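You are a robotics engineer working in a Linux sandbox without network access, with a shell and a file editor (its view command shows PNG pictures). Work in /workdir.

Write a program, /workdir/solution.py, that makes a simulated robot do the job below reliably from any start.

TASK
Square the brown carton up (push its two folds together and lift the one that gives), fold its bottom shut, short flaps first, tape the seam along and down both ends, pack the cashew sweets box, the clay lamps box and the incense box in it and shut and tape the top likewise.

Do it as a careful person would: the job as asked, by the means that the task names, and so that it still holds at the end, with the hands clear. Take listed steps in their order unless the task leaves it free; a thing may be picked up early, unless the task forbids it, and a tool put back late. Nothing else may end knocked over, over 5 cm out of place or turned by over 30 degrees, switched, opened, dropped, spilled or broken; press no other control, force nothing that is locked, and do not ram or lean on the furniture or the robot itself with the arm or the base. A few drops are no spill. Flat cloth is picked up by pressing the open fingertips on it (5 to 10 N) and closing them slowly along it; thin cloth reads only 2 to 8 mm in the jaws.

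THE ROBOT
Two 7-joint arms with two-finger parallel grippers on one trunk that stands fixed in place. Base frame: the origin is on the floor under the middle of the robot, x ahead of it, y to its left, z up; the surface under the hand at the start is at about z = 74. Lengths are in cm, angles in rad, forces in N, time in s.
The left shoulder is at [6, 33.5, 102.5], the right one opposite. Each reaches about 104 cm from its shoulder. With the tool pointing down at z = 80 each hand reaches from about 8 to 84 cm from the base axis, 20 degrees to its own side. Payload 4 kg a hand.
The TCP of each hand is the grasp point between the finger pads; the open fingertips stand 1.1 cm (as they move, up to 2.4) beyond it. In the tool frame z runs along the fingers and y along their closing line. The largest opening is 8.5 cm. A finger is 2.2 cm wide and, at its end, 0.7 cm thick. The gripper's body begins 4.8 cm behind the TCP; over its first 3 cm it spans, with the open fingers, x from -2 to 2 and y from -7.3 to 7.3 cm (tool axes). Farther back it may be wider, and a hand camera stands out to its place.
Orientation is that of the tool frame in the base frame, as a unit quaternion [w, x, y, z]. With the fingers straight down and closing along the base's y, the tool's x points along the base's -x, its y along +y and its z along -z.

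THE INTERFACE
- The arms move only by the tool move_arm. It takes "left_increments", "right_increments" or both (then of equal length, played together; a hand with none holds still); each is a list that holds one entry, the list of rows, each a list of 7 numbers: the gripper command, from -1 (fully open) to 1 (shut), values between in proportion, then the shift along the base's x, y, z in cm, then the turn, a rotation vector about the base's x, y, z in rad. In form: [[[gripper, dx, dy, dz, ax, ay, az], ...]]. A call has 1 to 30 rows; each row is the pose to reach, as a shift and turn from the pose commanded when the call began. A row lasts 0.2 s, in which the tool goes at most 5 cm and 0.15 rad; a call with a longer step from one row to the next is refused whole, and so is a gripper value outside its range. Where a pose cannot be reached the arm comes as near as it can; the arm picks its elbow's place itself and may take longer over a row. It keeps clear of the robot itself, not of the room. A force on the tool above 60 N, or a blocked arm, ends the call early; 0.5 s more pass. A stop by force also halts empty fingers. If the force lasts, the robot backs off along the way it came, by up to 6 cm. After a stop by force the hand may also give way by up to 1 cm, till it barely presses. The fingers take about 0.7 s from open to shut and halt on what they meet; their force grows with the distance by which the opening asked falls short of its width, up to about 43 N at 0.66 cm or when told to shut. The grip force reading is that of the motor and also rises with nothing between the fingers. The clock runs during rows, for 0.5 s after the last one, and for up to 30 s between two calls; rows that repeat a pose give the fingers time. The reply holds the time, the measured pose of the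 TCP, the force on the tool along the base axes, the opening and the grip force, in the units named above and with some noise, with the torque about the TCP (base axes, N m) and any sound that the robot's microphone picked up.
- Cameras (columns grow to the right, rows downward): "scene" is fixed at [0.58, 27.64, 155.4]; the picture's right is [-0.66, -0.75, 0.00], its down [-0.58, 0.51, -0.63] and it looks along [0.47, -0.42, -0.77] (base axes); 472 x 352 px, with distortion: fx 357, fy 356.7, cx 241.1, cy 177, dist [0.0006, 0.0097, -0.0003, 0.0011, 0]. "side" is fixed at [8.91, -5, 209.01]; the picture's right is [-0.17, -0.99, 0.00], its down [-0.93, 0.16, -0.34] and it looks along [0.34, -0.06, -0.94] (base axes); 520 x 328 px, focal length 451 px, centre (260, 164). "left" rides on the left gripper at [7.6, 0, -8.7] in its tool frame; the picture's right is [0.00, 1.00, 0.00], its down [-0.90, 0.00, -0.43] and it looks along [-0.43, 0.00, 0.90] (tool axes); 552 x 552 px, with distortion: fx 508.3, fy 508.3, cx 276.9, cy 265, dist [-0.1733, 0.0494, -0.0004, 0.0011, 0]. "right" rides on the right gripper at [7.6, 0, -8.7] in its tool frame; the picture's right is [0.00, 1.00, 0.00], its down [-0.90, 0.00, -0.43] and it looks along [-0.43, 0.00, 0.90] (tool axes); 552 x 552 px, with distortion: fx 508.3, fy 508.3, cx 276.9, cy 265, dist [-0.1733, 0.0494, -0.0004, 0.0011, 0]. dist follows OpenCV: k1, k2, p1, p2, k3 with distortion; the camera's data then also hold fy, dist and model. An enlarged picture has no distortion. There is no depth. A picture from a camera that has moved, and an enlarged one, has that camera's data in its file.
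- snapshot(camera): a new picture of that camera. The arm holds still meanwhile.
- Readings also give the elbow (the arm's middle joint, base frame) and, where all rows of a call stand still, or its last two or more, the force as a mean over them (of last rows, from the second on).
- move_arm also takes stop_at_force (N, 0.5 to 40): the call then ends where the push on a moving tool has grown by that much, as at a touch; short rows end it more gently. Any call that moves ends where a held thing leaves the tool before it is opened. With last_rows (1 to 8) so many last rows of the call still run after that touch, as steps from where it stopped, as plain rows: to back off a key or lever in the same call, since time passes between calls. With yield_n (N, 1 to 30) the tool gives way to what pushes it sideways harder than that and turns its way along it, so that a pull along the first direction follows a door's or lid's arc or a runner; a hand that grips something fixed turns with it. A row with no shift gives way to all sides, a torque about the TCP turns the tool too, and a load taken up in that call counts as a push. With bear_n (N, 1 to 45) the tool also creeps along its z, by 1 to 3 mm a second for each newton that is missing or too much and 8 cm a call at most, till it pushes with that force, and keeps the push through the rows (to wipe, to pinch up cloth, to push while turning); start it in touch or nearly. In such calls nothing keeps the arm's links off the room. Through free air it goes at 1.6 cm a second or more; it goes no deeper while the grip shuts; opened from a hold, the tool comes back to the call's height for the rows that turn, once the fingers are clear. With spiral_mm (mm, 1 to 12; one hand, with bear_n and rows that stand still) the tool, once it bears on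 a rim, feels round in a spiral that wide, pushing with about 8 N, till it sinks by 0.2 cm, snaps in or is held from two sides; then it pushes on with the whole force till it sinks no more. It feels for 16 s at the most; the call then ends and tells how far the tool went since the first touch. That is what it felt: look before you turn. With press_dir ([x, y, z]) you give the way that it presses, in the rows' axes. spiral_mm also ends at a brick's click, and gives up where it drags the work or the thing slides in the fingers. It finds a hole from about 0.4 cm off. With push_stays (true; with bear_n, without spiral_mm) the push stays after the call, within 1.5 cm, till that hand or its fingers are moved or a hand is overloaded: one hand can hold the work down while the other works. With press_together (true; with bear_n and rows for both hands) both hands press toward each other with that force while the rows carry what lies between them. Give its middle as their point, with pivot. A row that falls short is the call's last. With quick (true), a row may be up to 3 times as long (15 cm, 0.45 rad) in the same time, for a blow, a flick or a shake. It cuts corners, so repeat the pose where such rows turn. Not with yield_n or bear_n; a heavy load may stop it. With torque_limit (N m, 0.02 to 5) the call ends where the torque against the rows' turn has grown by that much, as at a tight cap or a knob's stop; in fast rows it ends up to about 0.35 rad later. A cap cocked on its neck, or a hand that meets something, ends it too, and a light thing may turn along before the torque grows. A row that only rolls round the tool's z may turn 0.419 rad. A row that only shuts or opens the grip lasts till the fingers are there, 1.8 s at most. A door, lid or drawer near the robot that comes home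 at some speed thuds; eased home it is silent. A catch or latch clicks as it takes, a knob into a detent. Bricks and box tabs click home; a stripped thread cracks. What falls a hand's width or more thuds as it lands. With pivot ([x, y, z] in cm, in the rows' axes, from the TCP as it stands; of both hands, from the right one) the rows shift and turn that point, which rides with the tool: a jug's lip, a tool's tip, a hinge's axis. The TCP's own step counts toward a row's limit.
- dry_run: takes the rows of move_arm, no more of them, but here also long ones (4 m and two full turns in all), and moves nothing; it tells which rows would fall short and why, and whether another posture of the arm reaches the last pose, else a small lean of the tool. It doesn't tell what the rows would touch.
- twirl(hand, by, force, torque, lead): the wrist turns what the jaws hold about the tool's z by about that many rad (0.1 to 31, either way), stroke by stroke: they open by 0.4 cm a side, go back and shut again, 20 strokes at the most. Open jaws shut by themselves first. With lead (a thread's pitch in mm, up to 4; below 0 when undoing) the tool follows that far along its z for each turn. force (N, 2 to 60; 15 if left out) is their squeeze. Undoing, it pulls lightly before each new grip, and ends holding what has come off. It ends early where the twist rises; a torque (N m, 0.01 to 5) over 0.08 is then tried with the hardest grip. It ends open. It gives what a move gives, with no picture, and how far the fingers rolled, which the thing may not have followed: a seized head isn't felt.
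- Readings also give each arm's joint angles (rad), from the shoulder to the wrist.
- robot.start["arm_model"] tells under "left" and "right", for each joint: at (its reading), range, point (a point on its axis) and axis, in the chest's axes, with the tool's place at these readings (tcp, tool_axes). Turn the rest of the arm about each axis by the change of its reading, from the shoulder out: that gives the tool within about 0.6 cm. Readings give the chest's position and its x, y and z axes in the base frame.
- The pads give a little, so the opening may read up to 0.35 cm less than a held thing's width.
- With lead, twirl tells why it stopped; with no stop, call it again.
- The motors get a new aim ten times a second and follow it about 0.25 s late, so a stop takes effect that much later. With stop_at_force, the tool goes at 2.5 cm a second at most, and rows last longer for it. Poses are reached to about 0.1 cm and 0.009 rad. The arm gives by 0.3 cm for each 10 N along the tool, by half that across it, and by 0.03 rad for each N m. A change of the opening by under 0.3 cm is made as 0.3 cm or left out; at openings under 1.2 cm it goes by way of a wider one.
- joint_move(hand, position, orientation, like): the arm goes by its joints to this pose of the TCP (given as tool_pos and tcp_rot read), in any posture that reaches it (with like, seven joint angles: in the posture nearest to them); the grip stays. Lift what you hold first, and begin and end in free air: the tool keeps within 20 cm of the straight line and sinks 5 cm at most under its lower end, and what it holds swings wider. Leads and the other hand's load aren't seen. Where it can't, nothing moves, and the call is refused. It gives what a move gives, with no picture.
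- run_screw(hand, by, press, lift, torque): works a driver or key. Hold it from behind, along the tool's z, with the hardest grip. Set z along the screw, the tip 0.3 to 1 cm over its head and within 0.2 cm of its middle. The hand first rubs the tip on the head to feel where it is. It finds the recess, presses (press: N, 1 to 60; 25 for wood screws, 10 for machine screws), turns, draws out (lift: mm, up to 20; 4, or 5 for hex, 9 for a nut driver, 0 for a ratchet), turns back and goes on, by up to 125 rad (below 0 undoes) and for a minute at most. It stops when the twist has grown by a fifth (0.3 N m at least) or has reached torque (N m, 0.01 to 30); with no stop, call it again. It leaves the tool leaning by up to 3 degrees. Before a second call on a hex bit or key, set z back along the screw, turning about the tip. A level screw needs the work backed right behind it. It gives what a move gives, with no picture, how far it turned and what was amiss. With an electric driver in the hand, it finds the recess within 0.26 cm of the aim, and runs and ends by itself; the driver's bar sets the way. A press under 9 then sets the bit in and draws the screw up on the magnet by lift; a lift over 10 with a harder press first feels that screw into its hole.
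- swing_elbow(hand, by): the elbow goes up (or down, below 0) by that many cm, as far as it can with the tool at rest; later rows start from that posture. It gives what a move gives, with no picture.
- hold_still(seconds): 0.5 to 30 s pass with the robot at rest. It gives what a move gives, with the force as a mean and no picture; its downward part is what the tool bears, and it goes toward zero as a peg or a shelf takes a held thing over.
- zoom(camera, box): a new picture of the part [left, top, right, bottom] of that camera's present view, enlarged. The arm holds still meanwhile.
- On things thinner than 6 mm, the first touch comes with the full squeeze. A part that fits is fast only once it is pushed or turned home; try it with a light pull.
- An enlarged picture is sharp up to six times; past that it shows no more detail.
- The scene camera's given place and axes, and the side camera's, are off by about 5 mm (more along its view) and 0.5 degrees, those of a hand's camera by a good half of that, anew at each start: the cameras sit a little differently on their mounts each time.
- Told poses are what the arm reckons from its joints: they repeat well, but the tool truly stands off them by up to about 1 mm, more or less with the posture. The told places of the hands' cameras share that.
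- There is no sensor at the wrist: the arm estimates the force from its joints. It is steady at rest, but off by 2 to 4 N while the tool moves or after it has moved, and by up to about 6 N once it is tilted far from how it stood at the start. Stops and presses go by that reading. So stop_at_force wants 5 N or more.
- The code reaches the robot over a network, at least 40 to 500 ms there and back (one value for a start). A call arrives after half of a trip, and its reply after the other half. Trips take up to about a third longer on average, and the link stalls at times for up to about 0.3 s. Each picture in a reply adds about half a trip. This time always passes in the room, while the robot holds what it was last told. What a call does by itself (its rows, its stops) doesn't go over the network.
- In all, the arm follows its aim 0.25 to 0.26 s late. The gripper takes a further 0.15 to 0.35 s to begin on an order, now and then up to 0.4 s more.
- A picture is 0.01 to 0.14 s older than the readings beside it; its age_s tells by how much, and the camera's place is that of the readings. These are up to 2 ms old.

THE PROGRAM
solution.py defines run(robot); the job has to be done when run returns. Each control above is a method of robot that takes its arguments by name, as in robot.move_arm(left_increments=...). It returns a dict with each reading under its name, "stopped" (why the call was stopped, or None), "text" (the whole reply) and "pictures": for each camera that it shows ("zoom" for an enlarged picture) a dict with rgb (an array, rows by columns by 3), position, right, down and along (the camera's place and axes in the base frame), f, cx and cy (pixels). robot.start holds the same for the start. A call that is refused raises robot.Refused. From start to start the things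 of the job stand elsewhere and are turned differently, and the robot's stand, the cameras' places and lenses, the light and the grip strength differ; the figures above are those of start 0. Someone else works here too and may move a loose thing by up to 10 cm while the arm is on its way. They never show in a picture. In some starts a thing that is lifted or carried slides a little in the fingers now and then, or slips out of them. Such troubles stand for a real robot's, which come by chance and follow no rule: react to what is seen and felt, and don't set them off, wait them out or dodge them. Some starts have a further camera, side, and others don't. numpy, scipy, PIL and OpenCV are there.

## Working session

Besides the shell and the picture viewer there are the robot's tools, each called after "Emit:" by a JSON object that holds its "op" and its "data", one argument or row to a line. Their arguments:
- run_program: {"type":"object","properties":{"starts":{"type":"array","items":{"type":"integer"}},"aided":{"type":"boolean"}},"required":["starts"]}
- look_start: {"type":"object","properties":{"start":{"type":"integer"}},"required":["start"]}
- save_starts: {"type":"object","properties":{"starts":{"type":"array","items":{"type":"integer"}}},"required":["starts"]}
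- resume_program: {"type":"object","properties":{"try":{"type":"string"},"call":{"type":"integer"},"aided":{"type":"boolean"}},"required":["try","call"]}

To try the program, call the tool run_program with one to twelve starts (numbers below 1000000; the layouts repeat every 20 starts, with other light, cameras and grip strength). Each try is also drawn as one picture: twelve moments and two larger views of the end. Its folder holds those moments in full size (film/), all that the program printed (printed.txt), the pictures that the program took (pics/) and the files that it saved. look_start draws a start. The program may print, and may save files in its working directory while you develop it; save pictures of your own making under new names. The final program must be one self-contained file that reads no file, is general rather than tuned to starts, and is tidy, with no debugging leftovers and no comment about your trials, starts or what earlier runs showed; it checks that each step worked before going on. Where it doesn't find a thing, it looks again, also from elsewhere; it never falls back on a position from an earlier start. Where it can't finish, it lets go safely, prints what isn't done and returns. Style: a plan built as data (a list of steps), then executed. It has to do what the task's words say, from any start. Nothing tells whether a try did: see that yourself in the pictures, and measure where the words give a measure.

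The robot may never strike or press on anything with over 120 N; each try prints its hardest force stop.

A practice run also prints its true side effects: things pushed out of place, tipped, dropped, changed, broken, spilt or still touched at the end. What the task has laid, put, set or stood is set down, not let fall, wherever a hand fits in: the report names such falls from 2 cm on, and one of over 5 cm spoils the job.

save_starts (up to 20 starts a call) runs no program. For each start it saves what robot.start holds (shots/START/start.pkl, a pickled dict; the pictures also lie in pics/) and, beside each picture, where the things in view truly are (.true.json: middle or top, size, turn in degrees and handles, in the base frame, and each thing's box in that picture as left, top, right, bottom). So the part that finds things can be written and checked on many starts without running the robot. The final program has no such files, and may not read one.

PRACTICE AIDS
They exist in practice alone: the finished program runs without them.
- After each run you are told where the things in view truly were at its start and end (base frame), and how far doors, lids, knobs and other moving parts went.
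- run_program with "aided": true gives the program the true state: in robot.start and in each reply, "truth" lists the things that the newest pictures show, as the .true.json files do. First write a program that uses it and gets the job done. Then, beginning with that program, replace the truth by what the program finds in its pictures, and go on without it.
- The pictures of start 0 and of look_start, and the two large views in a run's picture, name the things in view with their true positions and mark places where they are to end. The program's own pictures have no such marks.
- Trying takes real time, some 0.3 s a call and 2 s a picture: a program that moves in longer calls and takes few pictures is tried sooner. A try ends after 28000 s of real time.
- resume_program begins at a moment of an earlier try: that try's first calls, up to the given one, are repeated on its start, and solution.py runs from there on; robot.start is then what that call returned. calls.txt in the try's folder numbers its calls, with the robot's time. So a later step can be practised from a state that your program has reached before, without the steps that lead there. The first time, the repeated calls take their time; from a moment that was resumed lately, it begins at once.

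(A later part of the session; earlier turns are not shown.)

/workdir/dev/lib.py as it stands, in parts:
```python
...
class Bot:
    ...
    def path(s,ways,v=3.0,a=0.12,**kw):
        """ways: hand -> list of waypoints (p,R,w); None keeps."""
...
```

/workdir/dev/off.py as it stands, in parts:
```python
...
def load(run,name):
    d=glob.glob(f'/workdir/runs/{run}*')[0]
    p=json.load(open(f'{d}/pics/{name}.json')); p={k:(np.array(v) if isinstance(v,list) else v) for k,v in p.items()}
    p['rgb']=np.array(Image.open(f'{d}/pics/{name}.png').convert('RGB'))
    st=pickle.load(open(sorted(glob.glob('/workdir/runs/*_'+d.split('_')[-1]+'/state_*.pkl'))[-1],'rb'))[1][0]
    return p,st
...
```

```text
truly, at the end (base frame, cm): brown carton middle [53.7, -8.6, 79.2], turned -93.0 degrees; cashew sweets box middle [44.4, -17.0, 76.4], turned 177.0 degrees; brown carton inside top [45.1, -8.2, 74.8], turned -93.0 degrees; clay lamps box middle [45.3, -3.7, 76.6], turned 177.0 degrees; incense box middle [44.9, -10.3, 75.8], turned 176.0 degrees; brown carton left top flap middle [45.5, -0.3, 83.9], turned to 90.0 degrees (shut 90.0, open 0.0); brown carton right top flap middle [44.6, -16.0, 83.9], turned to 90.0 degrees (shut 90.0, open 0.0); brown carton left wall middle [45.7, 4.0, 79.2], turned to 89.8 degrees (shut 90.0, open 0.0); brown carton right wall middle [44.4, -20.3, 79.2], turned to 89.8 degrees (shut 90.0, open 0.0); red tape gun middle [49.0, -50.6, 76.9], turned 11.0 degrees; brown carton back top flap middle [40.7, -7.9, 84.3], turned to 90.2 degrees (shut 90.0, open 0.0); brown carton front top flap middle [49.4, -8.4, 84.3], turned to 90.2 degrees (shut 90.0, open 0.0); brown carton left bottom flap middle [45.5, -0.3, 74.5], turned to 89.7 degrees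 (shut 90.0, open 0.0); brown carton back wall middle [36.4, -7.7, 79.2], turned to 90.2 degrees (shut 90.0, open 0.0); brown carton back bottom flap middle [40.7, -7.9, 74.2], turned to 90.0 degrees (shut 90.0, open 0.0); brown carton front bottom flap middle [49.4, -8.4, 74.2], turned to 90.0 degrees (shut 90.0, open 0.0)
truly, parts that move: brown carton left wall turns from 90 (shut) to 0 (open) degrees: 2 at the start, 2 to 134.3 on the way, 89.8 at the end; brown carton left bottom flap turns from 90 (shut) to 0 (open) degrees: 0 at the start, 0 to 93.8 on the way, 89.7 at the end; brown carton front bottom flap turns from 90 (shut) to 0 (open) degrees: 0 at the start, -3.5 to 90.3 on the way, 90 at the end; brown carton left top flap turns from 90 (shut) to 0 (open) degrees: 0 at the start, 0 to 90 on the way, 90 at the end; brown carton front top flap turns from 90 (shut) to 0 (open) degrees: 0 at the start, -1.7 to 90.3 on the way, 90.2 at the end; brown carton back wall turns from 90 (shut) to 0 (open) degrees: 178 at the start, 45.7 to 178 on the way, 90.2 at the end; brown carton back bottom flap turns from 90 (shut) to 0 (open) degrees: 0 at the start, -1.4 to 90.3 on the way, 90 at the end; brown carton back top flap turns from 90 (shut) to 0 (open) degrees: 0 at the start, -0.2 to 90.3 on the way, 90.2 at the end
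pack the cashew sweets box: the cashew sweets box is not between the fingers
The carton is packed and taped.

start 114: the program ran to its end; ended at 800 s after 353 calls; force stops 0; side effects: none; picture: runs/064_start114/film.png
truly, at the start (base frame, cm): brown carton middle [42.3, -10.6, 74.2], turned -80.0 degrees; cashew sweets box middle [26.0, 20.6, 75.7], turned 85.0 degrees; brown carton inside top [37.9, -11.3, 82.8], turned -80.0 degrees; clay lamps box middle [36.0, 16.1, 75.9], turned -106.0 degrees; incense box middle [59.4, 17.4, 75.2], turned 3.0 degrees; brown carton back top flap middle [54.4, -25.7, 75.2], turned to 0.0 degrees (shut 90.0, open 0.0); brown carton back wall middle [45.2, -27.3, 75.2], turned to 178.0 degrees (shut 90.0, open 0.0); brown carton back bottom flap middle [36.0, -28.9, 75.2], turned to 0.0 degrees (shut 90.0, open 0.0); brown carton front top flap middle [51.6, -9.0, 74.2], turned to 0.0 degrees (shut 90.0, open 0.0); brown carton left top flap middle [50.6, -5.6, 74.9], turned to 0.0 degrees (shut 90.0, open 0.0); brown carton left wall middle [41.7, -7.1, 74.9], turned to 2.0 degrees (shut 90.0, open 0.0); brown carton front bottom flap middle [33.1, -12.2, 74.2], turned to 0.0 degrees (shut 90.0, open 0.0); brown carton left bottom flap middle [32.9, -8.6, 74.9], turned to 0.0 degrees (shut 90.0, open 0.0); carton leaflet middle [78.9, -14.0, 87.3], turned -83.0 degrees; red tape gun middle [38.9, -55.6, 76.9], turned 10.0 degrees
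truly, at the end (base frame, cm): brown carton middle [47.0, -10.2, 79.2], turned -92.0 degrees; cashew sweets box middle [37.9, -18.6, 76.4], turned 178.0 degrees; brown carton inside top [38.3, -9.9, 74.8], turned -92.0 degrees; clay lamps box middle [38.3, -5.1, 76.6], turned -3.0 degrees; incense box middle [38.2, -11.6, 75.7], turned -2.0 degrees; brown carton right top flap middle [38.0, -17.8, 83.9], turned to 90.0 degrees (shut 90.0, open 0.0); brown carton left top flap middle [38.6, -2.1, 83.9], turned to 90.0 degrees (shut 90.0, open 0.0); brown carton right wall middle [37.8, -22.1, 79.2], turned to 89.5 degrees (shut 90.0, open 0.0); brown carton left wall middle [38.7, 2.3, 79.2], turned to 89.5 degrees (shut 90.0, open 0.0); brown carton back top flap middle [33.9, -9.8, 84.3], turned to 90.2 degrees (shut 90.0, open 0.0); red tape gun middle [39.8, -55.4, 76.9], turned 10.0 degrees; brown carton front top flap middle [42.7, -10.0, 84.3], turned to 90.2 degrees (shut 90.0, open 0.0); brown carton left bottom flap middle [38.6, -2.1, 74.5], turned to 89.7 degrees (shut 90.0, open 0.0); brown carton back wall middle [29.6, -9.7, 79.2], turned to 90.5 degrees (shut 90.0, open 0.0); brown carton back bottom flap middle [33.9, -9.8, 74.2], turned to 90.0 degrees (shut 90.0, open 0.0); brown carton front bottom flap middle [42.7, -10.0, 74.2], turned to 90.0 degrees (shut 90.0, open 0.0)
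truly, parts that move: brown carton back top flap turns from 90 (shut) to 0 (open) degrees: 0 at the start, 0 to 90.3 on the way, 90.2 at the end; brown carton back wall turns from 90 (shut) to 0 (open) degrees: 178 at the start, 45.9 to 178 on the way, 90.5 at the end; brown carton back bottom flap turns from 90 (shut) to 0 (open) degrees: 0 at the start, -1.5 to 90.3 on the way, 90 at the end; brown carton front top flap turns from 90 (shut) to 0 (open) degrees: 0 at the start, -0.7 to 90.3 on the way, 90.2 at the end; brown carton left top flap turns from 90 (shut) to 0 (open) degrees: 0 at the start, 0 to 90 on the way, 90 at the end; brown carton left wall turns from 90 (shut) to 0 (open) degrees: 2 at the start, 2 to 134.1 on the way, 89.5 at the end; brown carton front bottom flap turns from 90 (shut) to 0 (open) degrees: 0 at the start, -0.7 to 90.3 on the way, 90 at the end; brown carton left bottom flap turns from 90 (shut) to 0 (open) degrees: 0 at the start, 0 to 90 on the way, 89.7 at the end
The carton is packed and taped.

start 115: the program ran to its end; ended at 833 s after 388 calls; force stops 0; side effects: none; picture: runs/064_start115/film.png
truly, at the start (base frame, cm): brown carton middle [52.5, -7.5, 74.2], turned -84.0 degrees; cashew sweets box middle [39.1, 22.2, 75.7], turned 168.0 degrees; brown carton inside top [48.0, -7.9, 82.8], turned -84.0 degrees; clay lamps box middle [53.1, 11.0, 75.9], turned -10.0 degrees; incense box middle [57.8, 28.4, 75.2], turned 148.0 degrees; brown carton left bottom flap middle [43.2, -4.9, 74.9], turned to 0.0 degrees (shut 90.0, open 0.0); brown carton front bottom flap middle [43.1, -8.5, 74.2], turned to 0.0 degrees (shut 90.0, open 0.0); brown carton left wall middle [52.1, -4.0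, 74.9], turned to 2.0 degrees (shut 90.0, open 0.0); brown carton back bottom flap middle [45.0, -25.4, 75.2], turned to 0.0 degrees (shut 90.0, open 0.0); brown carton back wall middle [54.3, -24.3, 75.2], turned to 178.0 degrees (shut 90.0, open 0.0); brown carton right bottom flap middle [45.7, -28.8, 74.5], turned to -0.0 degrees (shut 90.0, open 0.0); brown carton left top flap middle [61.0, -3.0, 74.9], turned to 0.0 degrees (shut 90.0, open 0.0); brown carton front top flap middle [61.8, -6.4, 74.2], turned to 0.0 degrees (shut 90.0, open 0.0); brown carton right wall middle [54.7, -27.9, 74.5], turned to 2.0 degrees (shut 90.0, open 0.0); brown carton back top flap middle [63.6, -23.3, 75.2], turned to 0.0 degrees (shut 90.0, open 0.0); brown carton right top flap middle [63.6, -26.9, 74.5], turned to -0.0 degrees (shut 90.0, open 0.0)
truly, at the end (base frame, cm): brown carton middle [53.6, -8.1, 79.2], turned -92.0 degrees; cashew sweets box middle [44.6, -16.1, 76.4], turned 178.0 degrees; brown carton inside top [45.0, -7.7, 74.8], turned -92.0 degrees; clay lamps box middle [45.0, -2.7, 76.6], turned -3.0 degrees; incense box middle [44.9, -9.2, 75.7], turned 178.0 degrees; brown carton right top flap middle [44.8, -15.4, 83.9], turned to 89.9 degrees (shut 90.0, open 0.0); brown carton left top flap middle [45.1, 0.4, 83.9], turned to 89.9 degrees (shut 90.0, open 0.0); brown carton right wall middle [44.5, -19.7, 79.2], turned to 91.5 degrees (shut 90.0, open 0.0); brown carton left wall middle [45.4, 4.7, 79.2], turned to 91.5 degrees (shut 90.0, open 0.0); red tape gun middle [49.1, -50.5, 76.9], turned 11.0 degrees; brown carton back top flap middle [40.6, -7.1, 84.3], turned to 90.2 degrees (shut 90.0, open 0.0); brown carton front top flap middle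 [49.3, -7.9, 84.3], turned to 90.2 degrees (shut 90.0, open 0.0); brown carton left bottom flap middle [45.1, 0.4, 74.5], turned to 89.7 degrees (shut 90.0, open 0.0); brown carton back wall middle [36.3, -7.0, 79.2], turned to 88.5 degrees (shut 90.0, open 0.0); brown carton front bottom flap middle [49.3, -7.9, 74.2], turned to 90.0 degrees (shut 90.0, open 0.0); brown carton back bottom flap middle [40.6, -7.1, 74.2], turned to 90.0 degrees (shut 90.0, open 0.0)
truly, parts that move: brown carton left bottom flap turns from 90 (shut) to 0 (open) degrees: 0 at the start, 0 to 96.1 on the way, 89.7 at the end; brown carton front bottom flap turns from 90 (shut) to 0 (open) degrees: 0 at the start, -3.7 to 90.3 on the way, 90 at the end; brown carton left wall turns from 90 (shut) to 0 (open) degrees: 2 at the start, 2 to 133.9 on the way, 91.5 at the end; brown carton back bottom flap turns from 90 (shut) to 0 (open) degrees: 0 at the start, -1.4 to 90.3 on the way, 90 at the end; brown carton back wall turns from 90 (shut) to 0 (open) degrees: 178 at the start, 46.1 to 178 on the way, 88.5 at the end; brown carton right bottom flap turns from 90 (shut) to 0 (open) degrees: -0 at the start, -0 to 98.7 on the way, 89.7 at the end; brown carton left top flap turns from 90 (shut) to 0 (open) degrees: 0 at the start, 0 to 90 on the way, 89.9 at the end; brown carton front top flap turns from 90 (shut) to 0 (open) degrees: 0 at the start, -0.7 to 90.3 on the way, 90.2 at the end
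put the tape gun back after the top: the tape gun slipped out of the fingers
The carton is packed and taped.

start 116: the program ran to its end; ended at 756 s after 358 calls; force stops 0; side effects: none; picture: runs/064_start116/film.png
truly, at the start (base frame, cm): brown carton middle [36.1, -20.0, 74.2], turned -94.0 degrees; cashew sweets box middle [33.7, 8.7, 75.7], turned 91.0 degrees; brown carton inside top [31.6, -19.7, 82.8], turned -94.0 degrees; clay lamps box middle [48.5, 6.2, 75.9], turned -120.0 degrees; incense box middle [63.1, 13.5, 75.2], turned 100.0 degrees; brown carton back top flap middle [44.2, -37.6, 75.2], turned to 0.0 degrees (shut 90.0, open 0.0); brown carton back wall middle [34.9, -37.0, 75.2], turned to 178.0 degrees (shut 90.0, open 0.0); brown carton front top flap middle [45.4, -20.7, 74.2], turned to 0.0 degrees (shut 90.0, open 0.0); brown carton left top flap middle [45.3, -17.2, 74.9], turned to 0.0 degrees (shut 90.0, open 0.0); brown carton left wall middle [36.3, -16.5, 74.9], turned to 2.0 degrees (shut 90.0, open 0.0); brown carton back bottom flap middle [25.5, -36.3, 75.2], turned to 0.0 degrees (shut 90.0, open 0.0); red tape gun middle [43.9, -60.6, 76.9], turned 10.0 degrees; brown carton front bottom flap middle [26.7, -19.4, 74.2], turned to 0.0 degrees (shut 90.0, open 0.0); brown carton left bottom flap middle [27.4, -15.9, 74.9], turned to 0.0 degrees (shut 90.0, open 0.0); carton leaflet middle [80.8, -14.2, 87.3], turned -91.0 degrees
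truly, at the end (base frame, cm): brown carton middle [51.9, -10.1, 79.2], turned -92.0 degrees; cashew sweets box middle [42.9, -18.6, 76.4], turned 178.0 degrees; brown carton inside top [43.2, -9.8, 74.8], turned -92.0 degrees; clay lamps box middle [43.2, -5.3, 76.6], turned 177.0 degrees; brown carton right top flap middle [42.9, -17.7, 83.9], turned to 89.9 degrees (shut 90.0, open 0.0); brown carton left top flap middle [43.5, -2.0, 83.9], turned to 89.9 degrees (shut 90.0, open 0.0); brown carton right wall middle [42.7, -22.0, 79.2], turned to 89.4 degrees (shut 90.0, open 0.0); brown carton left wall middle [43.6, 2.3, 79.2], turned to 89.4 degrees (shut 90.0, open 0.0); brown carton back top flap middle [38.8, -9.7, 84.3], turned to 90.2 degrees (shut 90.0, open 0.0); brown carton front top flap middle [47.6, -9.9, 84.3], turned to 90.2 degrees (shut 90.0, open 0.0); brown carton left bottom flap middle [43.5, -2.0, 74.5], turned to 89.7 degrees (shut 90.0, open 0.0); brown carton back wall middle [34.5, -9.6, 79.2], turned to 90.6 degrees (shut 90.0, open 0.0); red tape gun middle [43.9, -60.9, 76.9], turned 13.0 degrees; brown carton back bottom flap middle [38.8, -9.7, 74.2], turned to 90.0 degrees (shut 90.0, open 0.0); brown carton front bottom flap middle [47.6, -9.9, 74.2], turned to 90.0 degrees (shut 90.0, open 0.0)
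truly, parts that move: brown carton back top flap turns from 90 (shut) to 0 (open) degrees: 0 at the start, 0 to 90.3 on the way, 90.2 at the end; brown carton back wall turns from 90 (shut) to 0 (open) degrees: 178 at the start, 45.9 to 178 on the way, 90.6 at the end; brown carton front top flap turns from 90 (shut) to 0 (open) degrees: 0 at the start, -1.2 to 90.3 on the way, 90.2 at the end; brown carton left top flap turns from 90 (shut) to 0 (open) degrees: 0 at the start, 0 to 90 on the way, 89.9 at the end; brown carton left wall turns from 90 (shut) to 0 (open) degrees: 2 at the start, 2 to 134.1 on the way, 89.4 at the end; brown carton back bottom flap turns from 90 (shut) to 0 (open) degrees: 0 at the start, -1.5 to 90.3 on the way, 90 at the end; brown carton front bottom flap turns from 90 (shut) to 0 (open) degrees: 0 at the start, -0.7 to 90.3 on the way, 90 at the end; brown carton left bottom flap turns from 90 (shut) to 0 (open) degrees: 0 at the start, 0 to 90 on the way, 89.7 at the end
pack the incense box: the incense box slipped out of the fingers
The carton is packed and taped.

start 117: the program ran to its end; ended at 697 s after 339 calls; force stops 0; side effects: none; picture: runs/064_start117/film.png
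truly, at the start (base frame, cm): brown carton middle [49.0, -5.1, 74.2], turned -75.0 degrees; cashew sweets box middle [41.8, 17.9, 75.7], turned 112.0 degrees; brown carton inside top [44.7, -6.3, 82.8], turned -75.0 degrees; clay lamps box middle [54.8, 19.9, 75.9], turned -116.0 degrees; incense box middle [67.8, 20.6, 75.2], turned -56.0 degrees; brown carton back wall middle [53.4, -21.5, 75.2], turned to 178.0 degrees (shut 90.0, open 0.0); brown carton right wall middle [54.4, -24.9, 74.5], turned to 2.0 degrees (shut 90.0, open 0.0); brown carton back bottom flap middle [44.4, -23.9, 75.2], turned to 0.0 degrees (shut 90.0, open 0.0); brown carton back top flap middle [62.5, -19.0, 75.2], turned to 0.0 degrees (shut 90.0, open 0.0); brown carton right bottom flap middle [45.7, -27.2, 74.5], turned to -0.0 degrees (shut 90.0, open 0.0); brown carton right top flap middle [63.0, -22.5, 74.5], turned to -0.0 degrees (shut 90.0, open 0.0); brown carton left wall middle [48.1, -1.7, 74.9], turned to 2.0 degrees (shut 90.0, open 0.0); brown carton front bottom flap middle [39.9, -7.5, 74.2], turned to 0.0 degrees (shut 90.0, open 0.0); brown carton front top flap middle [58.1, -2.6, 74.2], turned to 0.0 degrees (shut 90.0, open 0.0); brown carton left bottom flap middle [39.4, -4.1, 74.9], turned to 0.0 degrees (shut 90.0, open 0.0); brown carton left top flap middle [56.8, 0.6, 74.9], turned to 0.0 degrees (shut 90.0, open 0.0)
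truly, at the end (base frame, cm): brown carton middle [54.9, -8.1, 79.2], turned -92.0 degrees; cashew sweets box middle [46.1, -16.5, 76.4], turned 178.0 degrees; brown carton inside top [46.3, -7.9, 74.8], turned -92.0 degrees; clay lamps box middle [46.5, -3.1, 76.6], turned 177.0 degrees; incense box middle [46.4, -9.6, 75.7], turned -1.0 degrees; brown carton right top flap middle [46.0, -15.8, 83.9], turned to 89.9 degrees (shut 90.0, open 0.0); brown carton left top flap middle [46.5, 0.0, 83.9], turned to 89.9 degrees (shut 90.0, open 0.0); brown carton right wall middle [45.8, -20.1, 79.2], turned to 89.7 degrees (shut 90.0, open 0.0); brown carton left wall middle [46.6, 4.3, 79.2], turned to 89.7 degrees (shut 90.0, open 0.0); brown carton back top flap middle [41.9, -7.8, 84.3], turned to 90.2 degrees (shut 90.0, open 0.0); brown carton front top flap middle [50.6, -8.0, 84.3], turned to 90.2 degrees (shut 90.0, open 0.0); red tape gun middle [54.2, -50.6, 76.9], turned 10.0 degrees; brown carton left bottom flap middle [46.5, 0.0, 74.5], turned to 89.7 degrees (shut 90.0, open 0.0); brown carton back wall middle [37.6, -7.6, 79.2], turned to 90.3 degrees (shut 90.0, open 0.0); brown carton back bottom flap middle [41.9, -7.8, 74.2], turned to 90.0 degrees (shut 90.0, open 0.0); brown carton front bottom flap middle [50.6, -8.0, 74.2], turned to 90.0 degrees (shut 90.0, open 0.0)
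truly, parts that move: brown carton back wall turns from 90 (shut) to 0 (open) degrees: 178 at the start, 45.5 to 178 on the way, 90.3 at the end; brown carton right wall turns from 90 (shut) to 0 (open) degrees: 2 at the start, 2 to 134.5 on the way, 89.7 at the end; brown carton back bottom flap turns from 90 (shut) to 0 (open) degrees: 0 at the start, -1.5 to 90.3 on the way, 90 at the end; brown carton back top flap turns from 90 (shut) to 0 (open) degrees: 0 at the start, -0.8 to 90.3 on the way, 90.2 at the end; brown carton right bottom flap turns from 90 (shut) to 0 (open) degrees: -0 at the start, -0 to 99.2 on the way, 89.7 at the end; brown carton right top flap turns from 90 (shut) to 0 (open) degrees: -0 at the start, -0 to 97.8 on the way, 89.9 at the end; brown carton left wall turns from 90 (shut) to 0 (open) degrees: 2 at the start, 2 to 134.5 on the way, 89.7 at the end; brown carton front bottom flap turns from 90 (shut) to 0 (open) degrees: 0 at the start, -3.8 to 90.3 on the way, 90 at the end
The carton is packed and taped.

start 118: the program ran to its end; ended at 743 s after 335 calls; force stops 0; side effects: none; picture: runs/064_start118/film.png
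truly, at the start (base frame, cm): brown carton middle [53.6, -9.0, 74.2], turned -99.0 degrees; cashew sweets box middle [45.3, 31.4, 75.7], turned 84.0 degrees; brown carton inside top [49.2, -8.3, 82.8], turned -99.0 degrees; clay lamps box middle [54.6, 16.0, 75.9], turned 56.0 degrees; incense box middle [78.4, 12.8, 75.2], turned -16.0 degrees; brown carton back bottom flap middle [41.7, -24.4, 75.2], turned to 0.0 degrees (shut 90.0, open 0.0); brown carton front bottom flap middle [44.3, -7.6, 74.2], turned to 0.0 degrees (shut 90.0, open 0.0); brown carton back wall middle [51.0, -25.8, 75.2], turned to 178.0 degrees (shut 90.0, open 0.0); brown carton left bottom flap middle [45.2, -4.2, 74.9], turned to 0.0 degrees (shut 90.0, open 0.0); brown carton right bottom flap middle [41.5, -27.9, 74.5], turned to -0.0 degrees (shut 90.0, open 0.0); brown carton left wall middle [54.1, -5.5, 74.9], turned to 2.0 degrees (shut 90.0, open 0.0); brown carton right wall middle [50.4, -29.3, 74.5], turned to 2.0 degrees (shut 90.0, open 0.0); brown carton back top flap middle [60.2, -27.2, 75.2], turned to 0.0 degrees (shut 90.0, open 0.0); brown carton front top flap middle [62.9, -10.5, 74.2], turned to 0.0 degrees (shut 90.0, open 0.0); brown carton left top flap middle [63.0, -6.9, 74.9], turned to 0.0 degrees (shut 90.0, open 0.0); brown carton right top flap middle [59.3, -30.7, 74.5], turned to -0.0 degrees (shut 90.0, open 0.0)
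truly, at the end (base frame, cm): brown carton middle [54.8, -8.1, 79.2], turned -92.0 degrees; cashew sweets box middle [45.8, -16.3, 76.4], turned 178.0 degrees; brown carton inside top [46.2, -7.8, 74.8], turned -92.0 degrees; clay lamps box middle [46.3, -2.8, 76.6], turned -3.0 degrees; incense box middle [46.0, -9.2, 75.7], turned -2.0 degrees; brown carton right top flap middle [46.0, -15.4, 83.9], turned to 90.0 degrees (shut 90.0, open 0.0); brown carton left top flap middle [46.3, 0.4, 83.9], turned to 90.0 degrees (shut 90.0, open 0.0); brown carton right wall middle [45.7, -19.7, 79.2], turned to 91.9 degrees (shut 90.0, open 0.0); brown carton left wall middle [46.6, 4.7, 79.2], turned to 91.9 degrees (shut 90.0, open 0.0); brown carton back top flap middle [41.8, -7.0, 84.3], turned to 90.2 degrees (shut 90.0, open 0.0); brown carton front top flap middle [50.5, -7.9, 84.3], turned to 90.2 degrees (shut 90.0, open 0.0); red tape gun middle [54.0, -50.2, 76.9], turned 9.0 degrees; brown carton left bottom flap middle [46.3, 0.4, 74.5], turned to 89.7 degrees (shut 90.0, open 0.0); brown carton back wall middle [37.5, -6.9, 79.2], turned to 88.1 degrees (shut 90.0, open 0.0); brown carton back bottom flap middle [41.8, -7.0, 74.2], turned to 90.0 degrees (shut 90.0, open 0.0); brown carton front bottom flap middle [50.5, -7.9, 74.2], turned to 90.0 degrees (shut 90.0, open 0.0)
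truly, parts that move: brown carton back bottom flap turns from 90 (shut) to 0 (open) degrees: 0 at the start, -1.4 to 90.3 on the way, 90 at the end; brown carton front bottom flap turns from 90 (shut) to 0 (open) degrees: 0 at the start, -3.6 to 90.3 on the way, 90 at the end; brown carton back wall turns from 90 (shut) to 0 (open) degrees: 178 at the start, 46 to 178 on the way, 88.1 at the end; brown carton left bottom flap turns from 90 (shut) to 0 (open) degrees: 0 at the start, 0 to 94.2 on the way, 89.7 at the end; brown carton right bottom flap turns from 90 (shut) to 0 (open) degrees: -0 at the start, -0 to 97.8 on the way, 89.7 at the end; brown carton left wall turns from 90 (shut) to 0 (open) degrees: 2 at the start, 2 to 134 on the way, 91.9 at the end; brown carton right wall turns from 90 (shut) to 0 (open) degrees: 2 at the start, 2 to 134 on the way, 91.9 at the end; brown carton back top flap turns from 90 (shut) to 0 (open) degrees: 0 at the start, 0 to 90.3 on the way, 90.2 at the end
The carton is packed and taped.

start 119: the program ran to its end; ended at 692 s after 342 calls; force stops 0; side effects: none; picture: runs/064_start119/film.png
truly, at the start (base frame, cm): cashew sweets box middle [25.4, 13.4, 75.7], turned -33.0 degrees; brown carton inside top [35.3, -14.2, 82.8], turned -118.0 degrees; clay lamps box middle [37.4, 17.6, 75.9], turned -96.0 degrees; incense box middle [50.4, 8.5, 75.2], turned -42.0 degrees; brown carton back top flap middle [39.4, -35.7, 75.2], turned to 0.0 degrees (shut 90.0, open 0.0); carton leaflet middle [70.9, -24.7, 87.3], turned -95.0 degrees; brown carton front top flap middle [47.5, -20.8, 74.2], turned to 0.0 degrees (shut 90.0, open 0.0); brown carton left top flap middle [48.8,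 -17.5, 74.9], turned to 0.0 degrees (shut 90.0, open 0.0); brown carton back wall middle [31.1, -31.2, 75.2], turned to 178.0 degrees (shut 90.0, open 0.0); red tape gun middle [38.9, -55.6, 76.9], turned 10.0 degrees; brown carton left wall middle [40.9, -13.2, 74.9], turned to 2.0 degrees (shut 90.0, open 0.0); brown carton back bottom flap middle [22.9, -26.7, 75.2], turned to 0.0 degrees (shut 90.0, open 0.0); brown carton front bottom flap middle [31.0, -11.8, 74.2], turned to 0.0 degrees (shut 90.0, open 0.0); brown carton left bottom flap middle [33.0, -8.9, 74.9], turned to 0.0 degrees (shut 90.0, open 0.0)
truly, at the end (base frame, cm): brown carton middle [47.0, -10.3, 79.2], turned -93.0 degrees; cashew sweets box middle [37.7, -18.6, 76.4], turned -3.0 degrees; brown carton inside top [38.3, -9.8, 74.8], turned -93.0 degrees; clay lamps box middle [38.6, -5.3, 76.6], turned -3.0 degrees; incense box middle [38.2, -11.8, 75.7], turned -3.0 degrees; brown carton right top flap middle [37.9, -17.7, 83.9], turned to 90.0 degrees (shut 90.0, open 0.0); brown carton left top flap middle [38.8, -2.0, 83.9], turned to 90.0 degrees (shut 90.0, open 0.0); brown carton right wall middle [37.7, -22.1, 79.2], turned to 89.6 degrees (shut 90.0, open 0.0); brown carton left wall middle [39.0, 2.3, 79.2], turned to 89.6 degrees (shut 90.0, open 0.0); brown carton back top flap middle [34.0, -9.7, 84.3], turned to 90.2 degrees (shut 90.0, open 0.0); red tape gun middle [39.1, -55.6, 76.9], turned 10.0 degrees; brown carton front top flap middle [42.7, -10.1, 84.3], turned to 90.2 degrees (shut 90.0, open 0.0); brown carton left bottom flap middle [38.8, -2.0, 74.5], turned to 89.7 degrees (shut 90.0, open 0.0); brown carton back wall middle [29.7, -9.5, 79.2], turned to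 90.5 degrees (shut 90.0, open 0.0); brown carton back bottom flap middle [34.0, -9.7, 74.2], turned to 90.0 degrees (shut 90.0, open 0.0); brown carton front bottom flap middle [42.7, -10.1, 74.2], turned to 90.0 degrees (shut 90.0, open 0.0)
truly, parts that move: brown carton back top flap turns from 90 (shut) to 0 (open) degrees: 0 at the start, 0 to 90.3 on the way, 90.2 at the end; brown carton front top flap turns from 90 (shut) to 0 (open) degrees: 0 at the start, -0.6 to 90.3 on the way, 90.2 at the end; brown carton left top flap turns from 90 (shut) to 0 (open) degrees: 0 at the start, 0 to 90 on the way, 90 at the end; brown carton back wall turns from 90 (shut) to 0 (open) degrees: 178 at the start, 45.8 to 178 on the way, 90.5 at the end; brown carton left wall turns from 90 (shut) to 0 (open) degrees: 2 at the start, 2 to 134.2 on the way, 89.6 at the end; brown carton back bottom flap turns from 90 (shut) to 0 (open) degrees: 0 at the start, -1.4 to 90.3 on the way, 90 at the end; brown carton front bottom flap turns from 90 (shut) to 0 (open) degrees: 0 at the start, -0.5 to 90.3 on the way, 90 at the end; brown carton left bottom flap turns from 90 (shut) to 0 (open) degrees: 0 at the start, 0 to 90 on the way, 89.7 at the end
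The carton is packed and taped.
```

View /workdir/runs/064_start116/film.png

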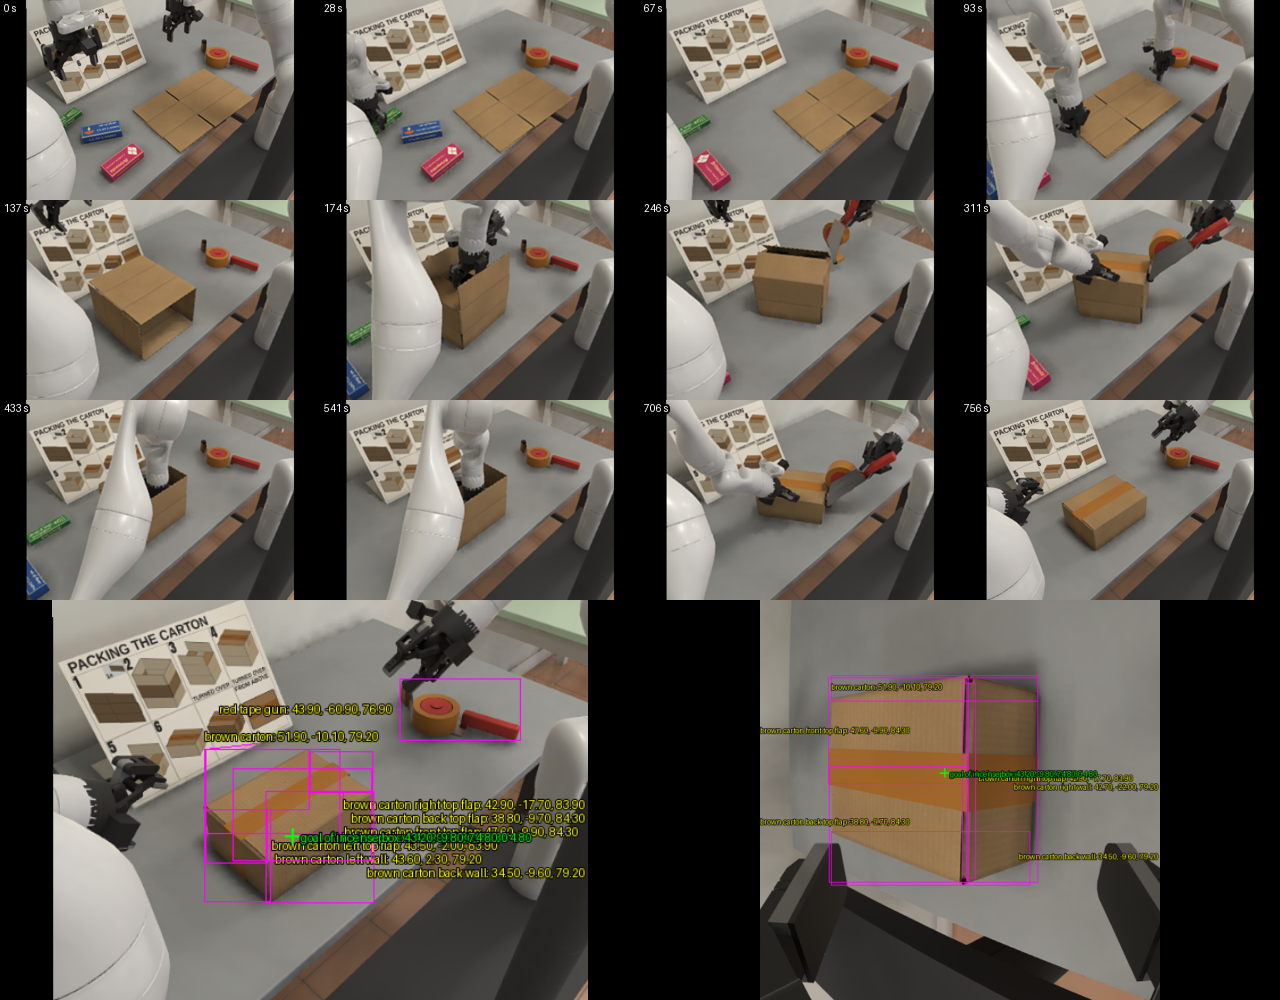

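```bash
cd /workdir; ls runs/064_start116 runs/064_start116/film; ls runs/064_start116/pics | grep png | tr '\n' ' '; cat runs/064_start116/printed.txt; cat dev/mont.py
```

```text
runs/064_start116:
calls.txt
film
film.png
pics
printed.txt
solution.py

runs/064_start116/film:
00_0s.png
01_28s.png
02_67s.png
03_93s.png
04_137s.png
05_174s.png
06_246s.png
07_311s.png
08_433s.png
09_541s.png
10_706s.png
11_756s.png
000_left.png 000_right.png 000_scene.png 000_side.png 004_left.png 006_left.png 008_left.png 009_right.png 012_left.png 013_right.png 017_left.png 020_left.png 029_left.png 033_left.png 042_left.png 045_left.png 055_left.png 057_left.png 058_right.png 067_left.png 068_right.png 094_left.png 096_right.png 107_left.png 108_right.png 131_left.png 132_right.png 142_left.png 143_right.png 145_right.png 152_right.png 157_right.png 158_left.png 165_right.png 194_left.png 195_right.png 203_right.png 211_left.png 212_right.png 214_left.png 215_right.png 226_left.png 227_right.png 237_left.png 238_right.png 242_left.png 245_left.png 248_left.png 254_left.png 264_left.png 266_left.png 269_left.png 272_left.png 278_left.png 280_left.png 284_left.png 289_left.png 292_left.png 294_left.png 297_left.png 302_left.png 308_left.png 327_left.png 328_right.png 338_left.png 339_right.png 341_right.png 347_right.png 352_right.png 353_left.png 359_right.png 388_left.png 389_right.png 396_right.png 404_left.png 405_right.png 407_left.png 408_right.png pack the incense box: the incense box slipped out of the fingers
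The carton is packed and taped.
import sys,glob,os
from PIL import Image,ImageDraw
# usage: mont.py run [size] [cols] [pattern...]
run=sys.argv[1]
run=sorted(glob.glob('/workdir/runs/*'))[-1] if run=='last' else glob.glob(f'/workdir/runs/{run}*')[0]
S=int(sys.argv[2]) if len(sys.argv)>2 else 480
C=int(sys.argv[3]) if len(sys.argv)>3 else 3
fs=[f for f in sorted(glob.glob(run+'/pics/*.png')) if '/000_' not in f]
if len(sys.argv)>4: fs=[f for p in sys.argv[4:] for f in sorted(glob.glob(run+'/'+p))]
ims=[Image.open(f) for f in fs]
H=max(int(i.height*S/i.width) for i in ims)
m=Image.new('RGB',(S*min(C,len(ims)),H*((len(ims)+C-1)//C)))
for k,(f,i) in enumerate(zip(fs,ims)):
    j=i.convert('RGB').resize((S,int(i.height*S/i.width)),Image.LANCZOS); ImageDraw.Draw(j).text((2,2),os.path.basename(f),fill=(255,255,0))
    m.paste(j,((k%C)*S,(k//C)*H))
m.save('/workdir/v/a.png'); print(run,len(ims),m.size)
```

```bash
cd /workdir; python3 dev/mont.py 064_start116 320 4 'pics/28*_left.png' 'pics/29*_left.png' 'pics/30*_left.png' 'pics/327_left.png'
```

```text
/workdir/runs/064_start116 9 (1280, 960)
```

View /workdir/v/a.png

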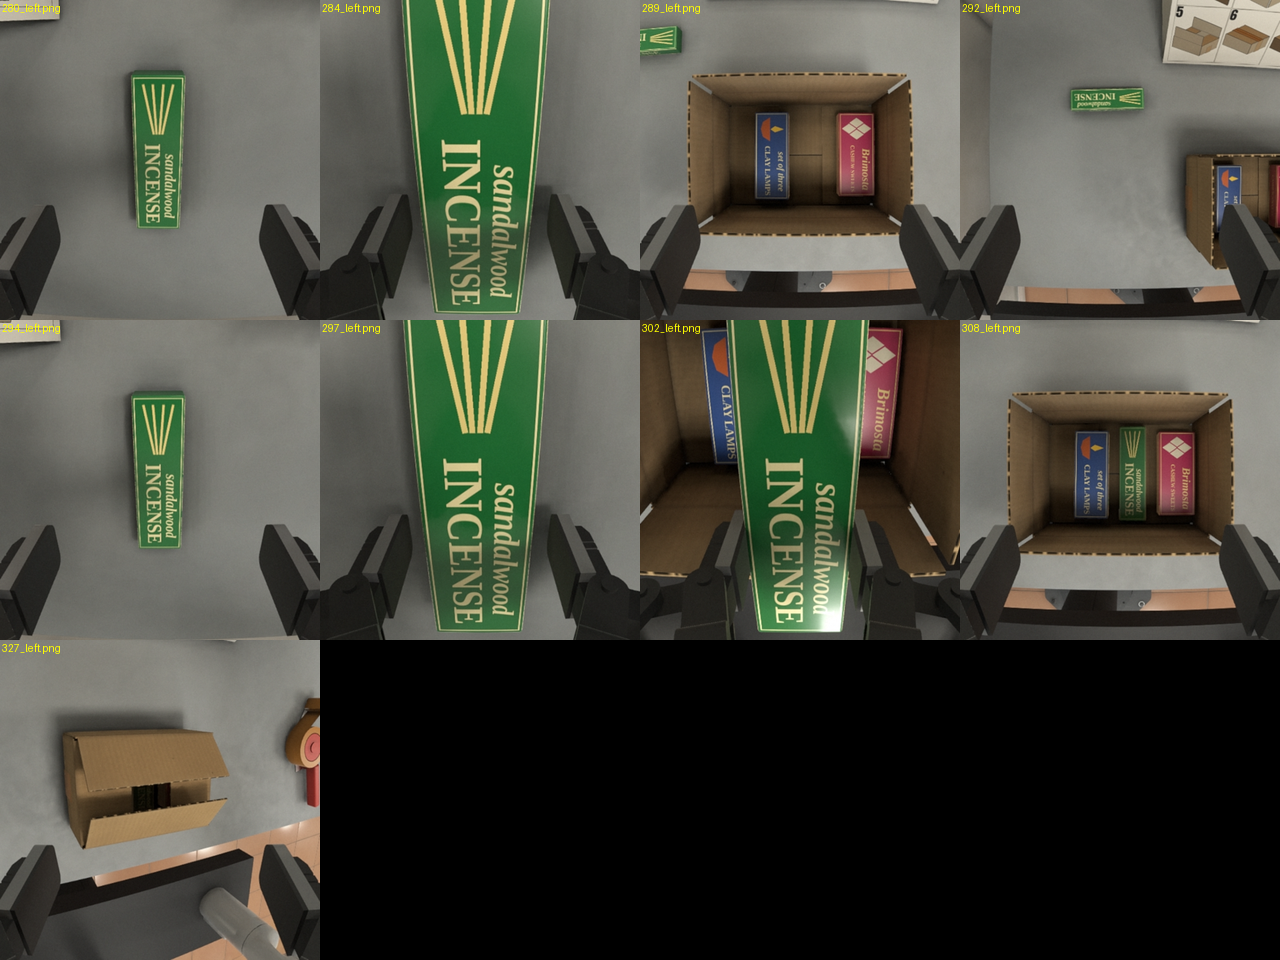

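```bash
cd /workdir; cat > dev/verify.py <<'EOF'
import sys,glob,json,os
import numpy as np
from PIL import Image,ImageDraw
out=sys.argv[1]; runs=[glob.glob(f'/workdir/runs/{r}')[0] for r in sys.argv[2:]]
S=270
m=Image.new('RGB',(S*5,S*len(runs)))
for row,run in enumerate(runs):
    def pics(side):
        fs=sorted(glob.glob(f'{run}/pics/*_{side}.png'))[1:]
        return [(f,json.load(open(f[:-3]+'json'))) for f in fs]
    L,R=pics('left'),pics('right')
    def al(j):
        for k in ('along','looks_along','forward'):
            if k in j: return np.array(j[k])
        raise SystemExit(str(j))
    def like(P): return [f for f,j in P if al(j)@al(P[-1][1])>0.99]
    l,r=like(L),like(R)
    num=lambda f:int(os.path.basename(f)[:3])
    # packed: last left picture of the longest run of left-only pictures after the bottom is taped
    rs=[num(f) for f,_ in R if num(f)>num(l[0])]
    gaps=[(b-a,b) for a,b in zip(rs,rs[1:])]
    end=max(gaps)[1]
    packed=[f for f,_ in L if num(f)<end-3][-1]
    print(run,[num(f) for f in l],[num(f) for f in r],num(packed))
    for c,f in enumerate([l[0],r[0],packed,l[-1],r[-1]]):
        im=Image.open(f).convert('RGB').crop((40,20,512,492)).resize((S,S),Image.LANCZOS)
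        ImageDraw.Draw(im).text((2,2),run[-3:]+' '+os.path.basename(f),fill=(255,255,0))
        m.paste(im,(c*S,row*S))
m.save(out)
EOF
python3 dev/verify.py v/ver1.png 064_start108 064_start109 064_start110 064_start111; python3 dev/verify.py v/ver2.png 064_start112 064_start113 064_start114 064_start115; python3 dev/verify.py v/ver3.png 064_start116 064_start117 064_start118 064_start119
```

```text
/workdir/runs/064_start108 [210, 391] [211, 392] 296
/workdir/runs/064_start109 [218, 398] [219, 399] 302
/workdir/runs/064_start110 [216, 397] [217, 398] 297
/workdir/runs/064_start111 [213, 401] [214, 402] 301
/workdir/runs/064_start112 [200, 379] [201, 380] 278
/workdir/runs/064_start113 [218, 419] [219, 420] 318
/workdir/runs/064_start114 [218, 403] [219, 404] 298
/workdir/runs/064_start115 [227, 439] [228, 440] 306
/workdir/runs/064_start116 [214, 407] [215, 408] 308
/workdir/runs/064_start117 [208, 385] [209, 386] 286
/workdir/runs/064_start118 [207, 383] [208, 384] 286
/workdir/runs/064_start119 [211, 390] [212, 391] 290
```

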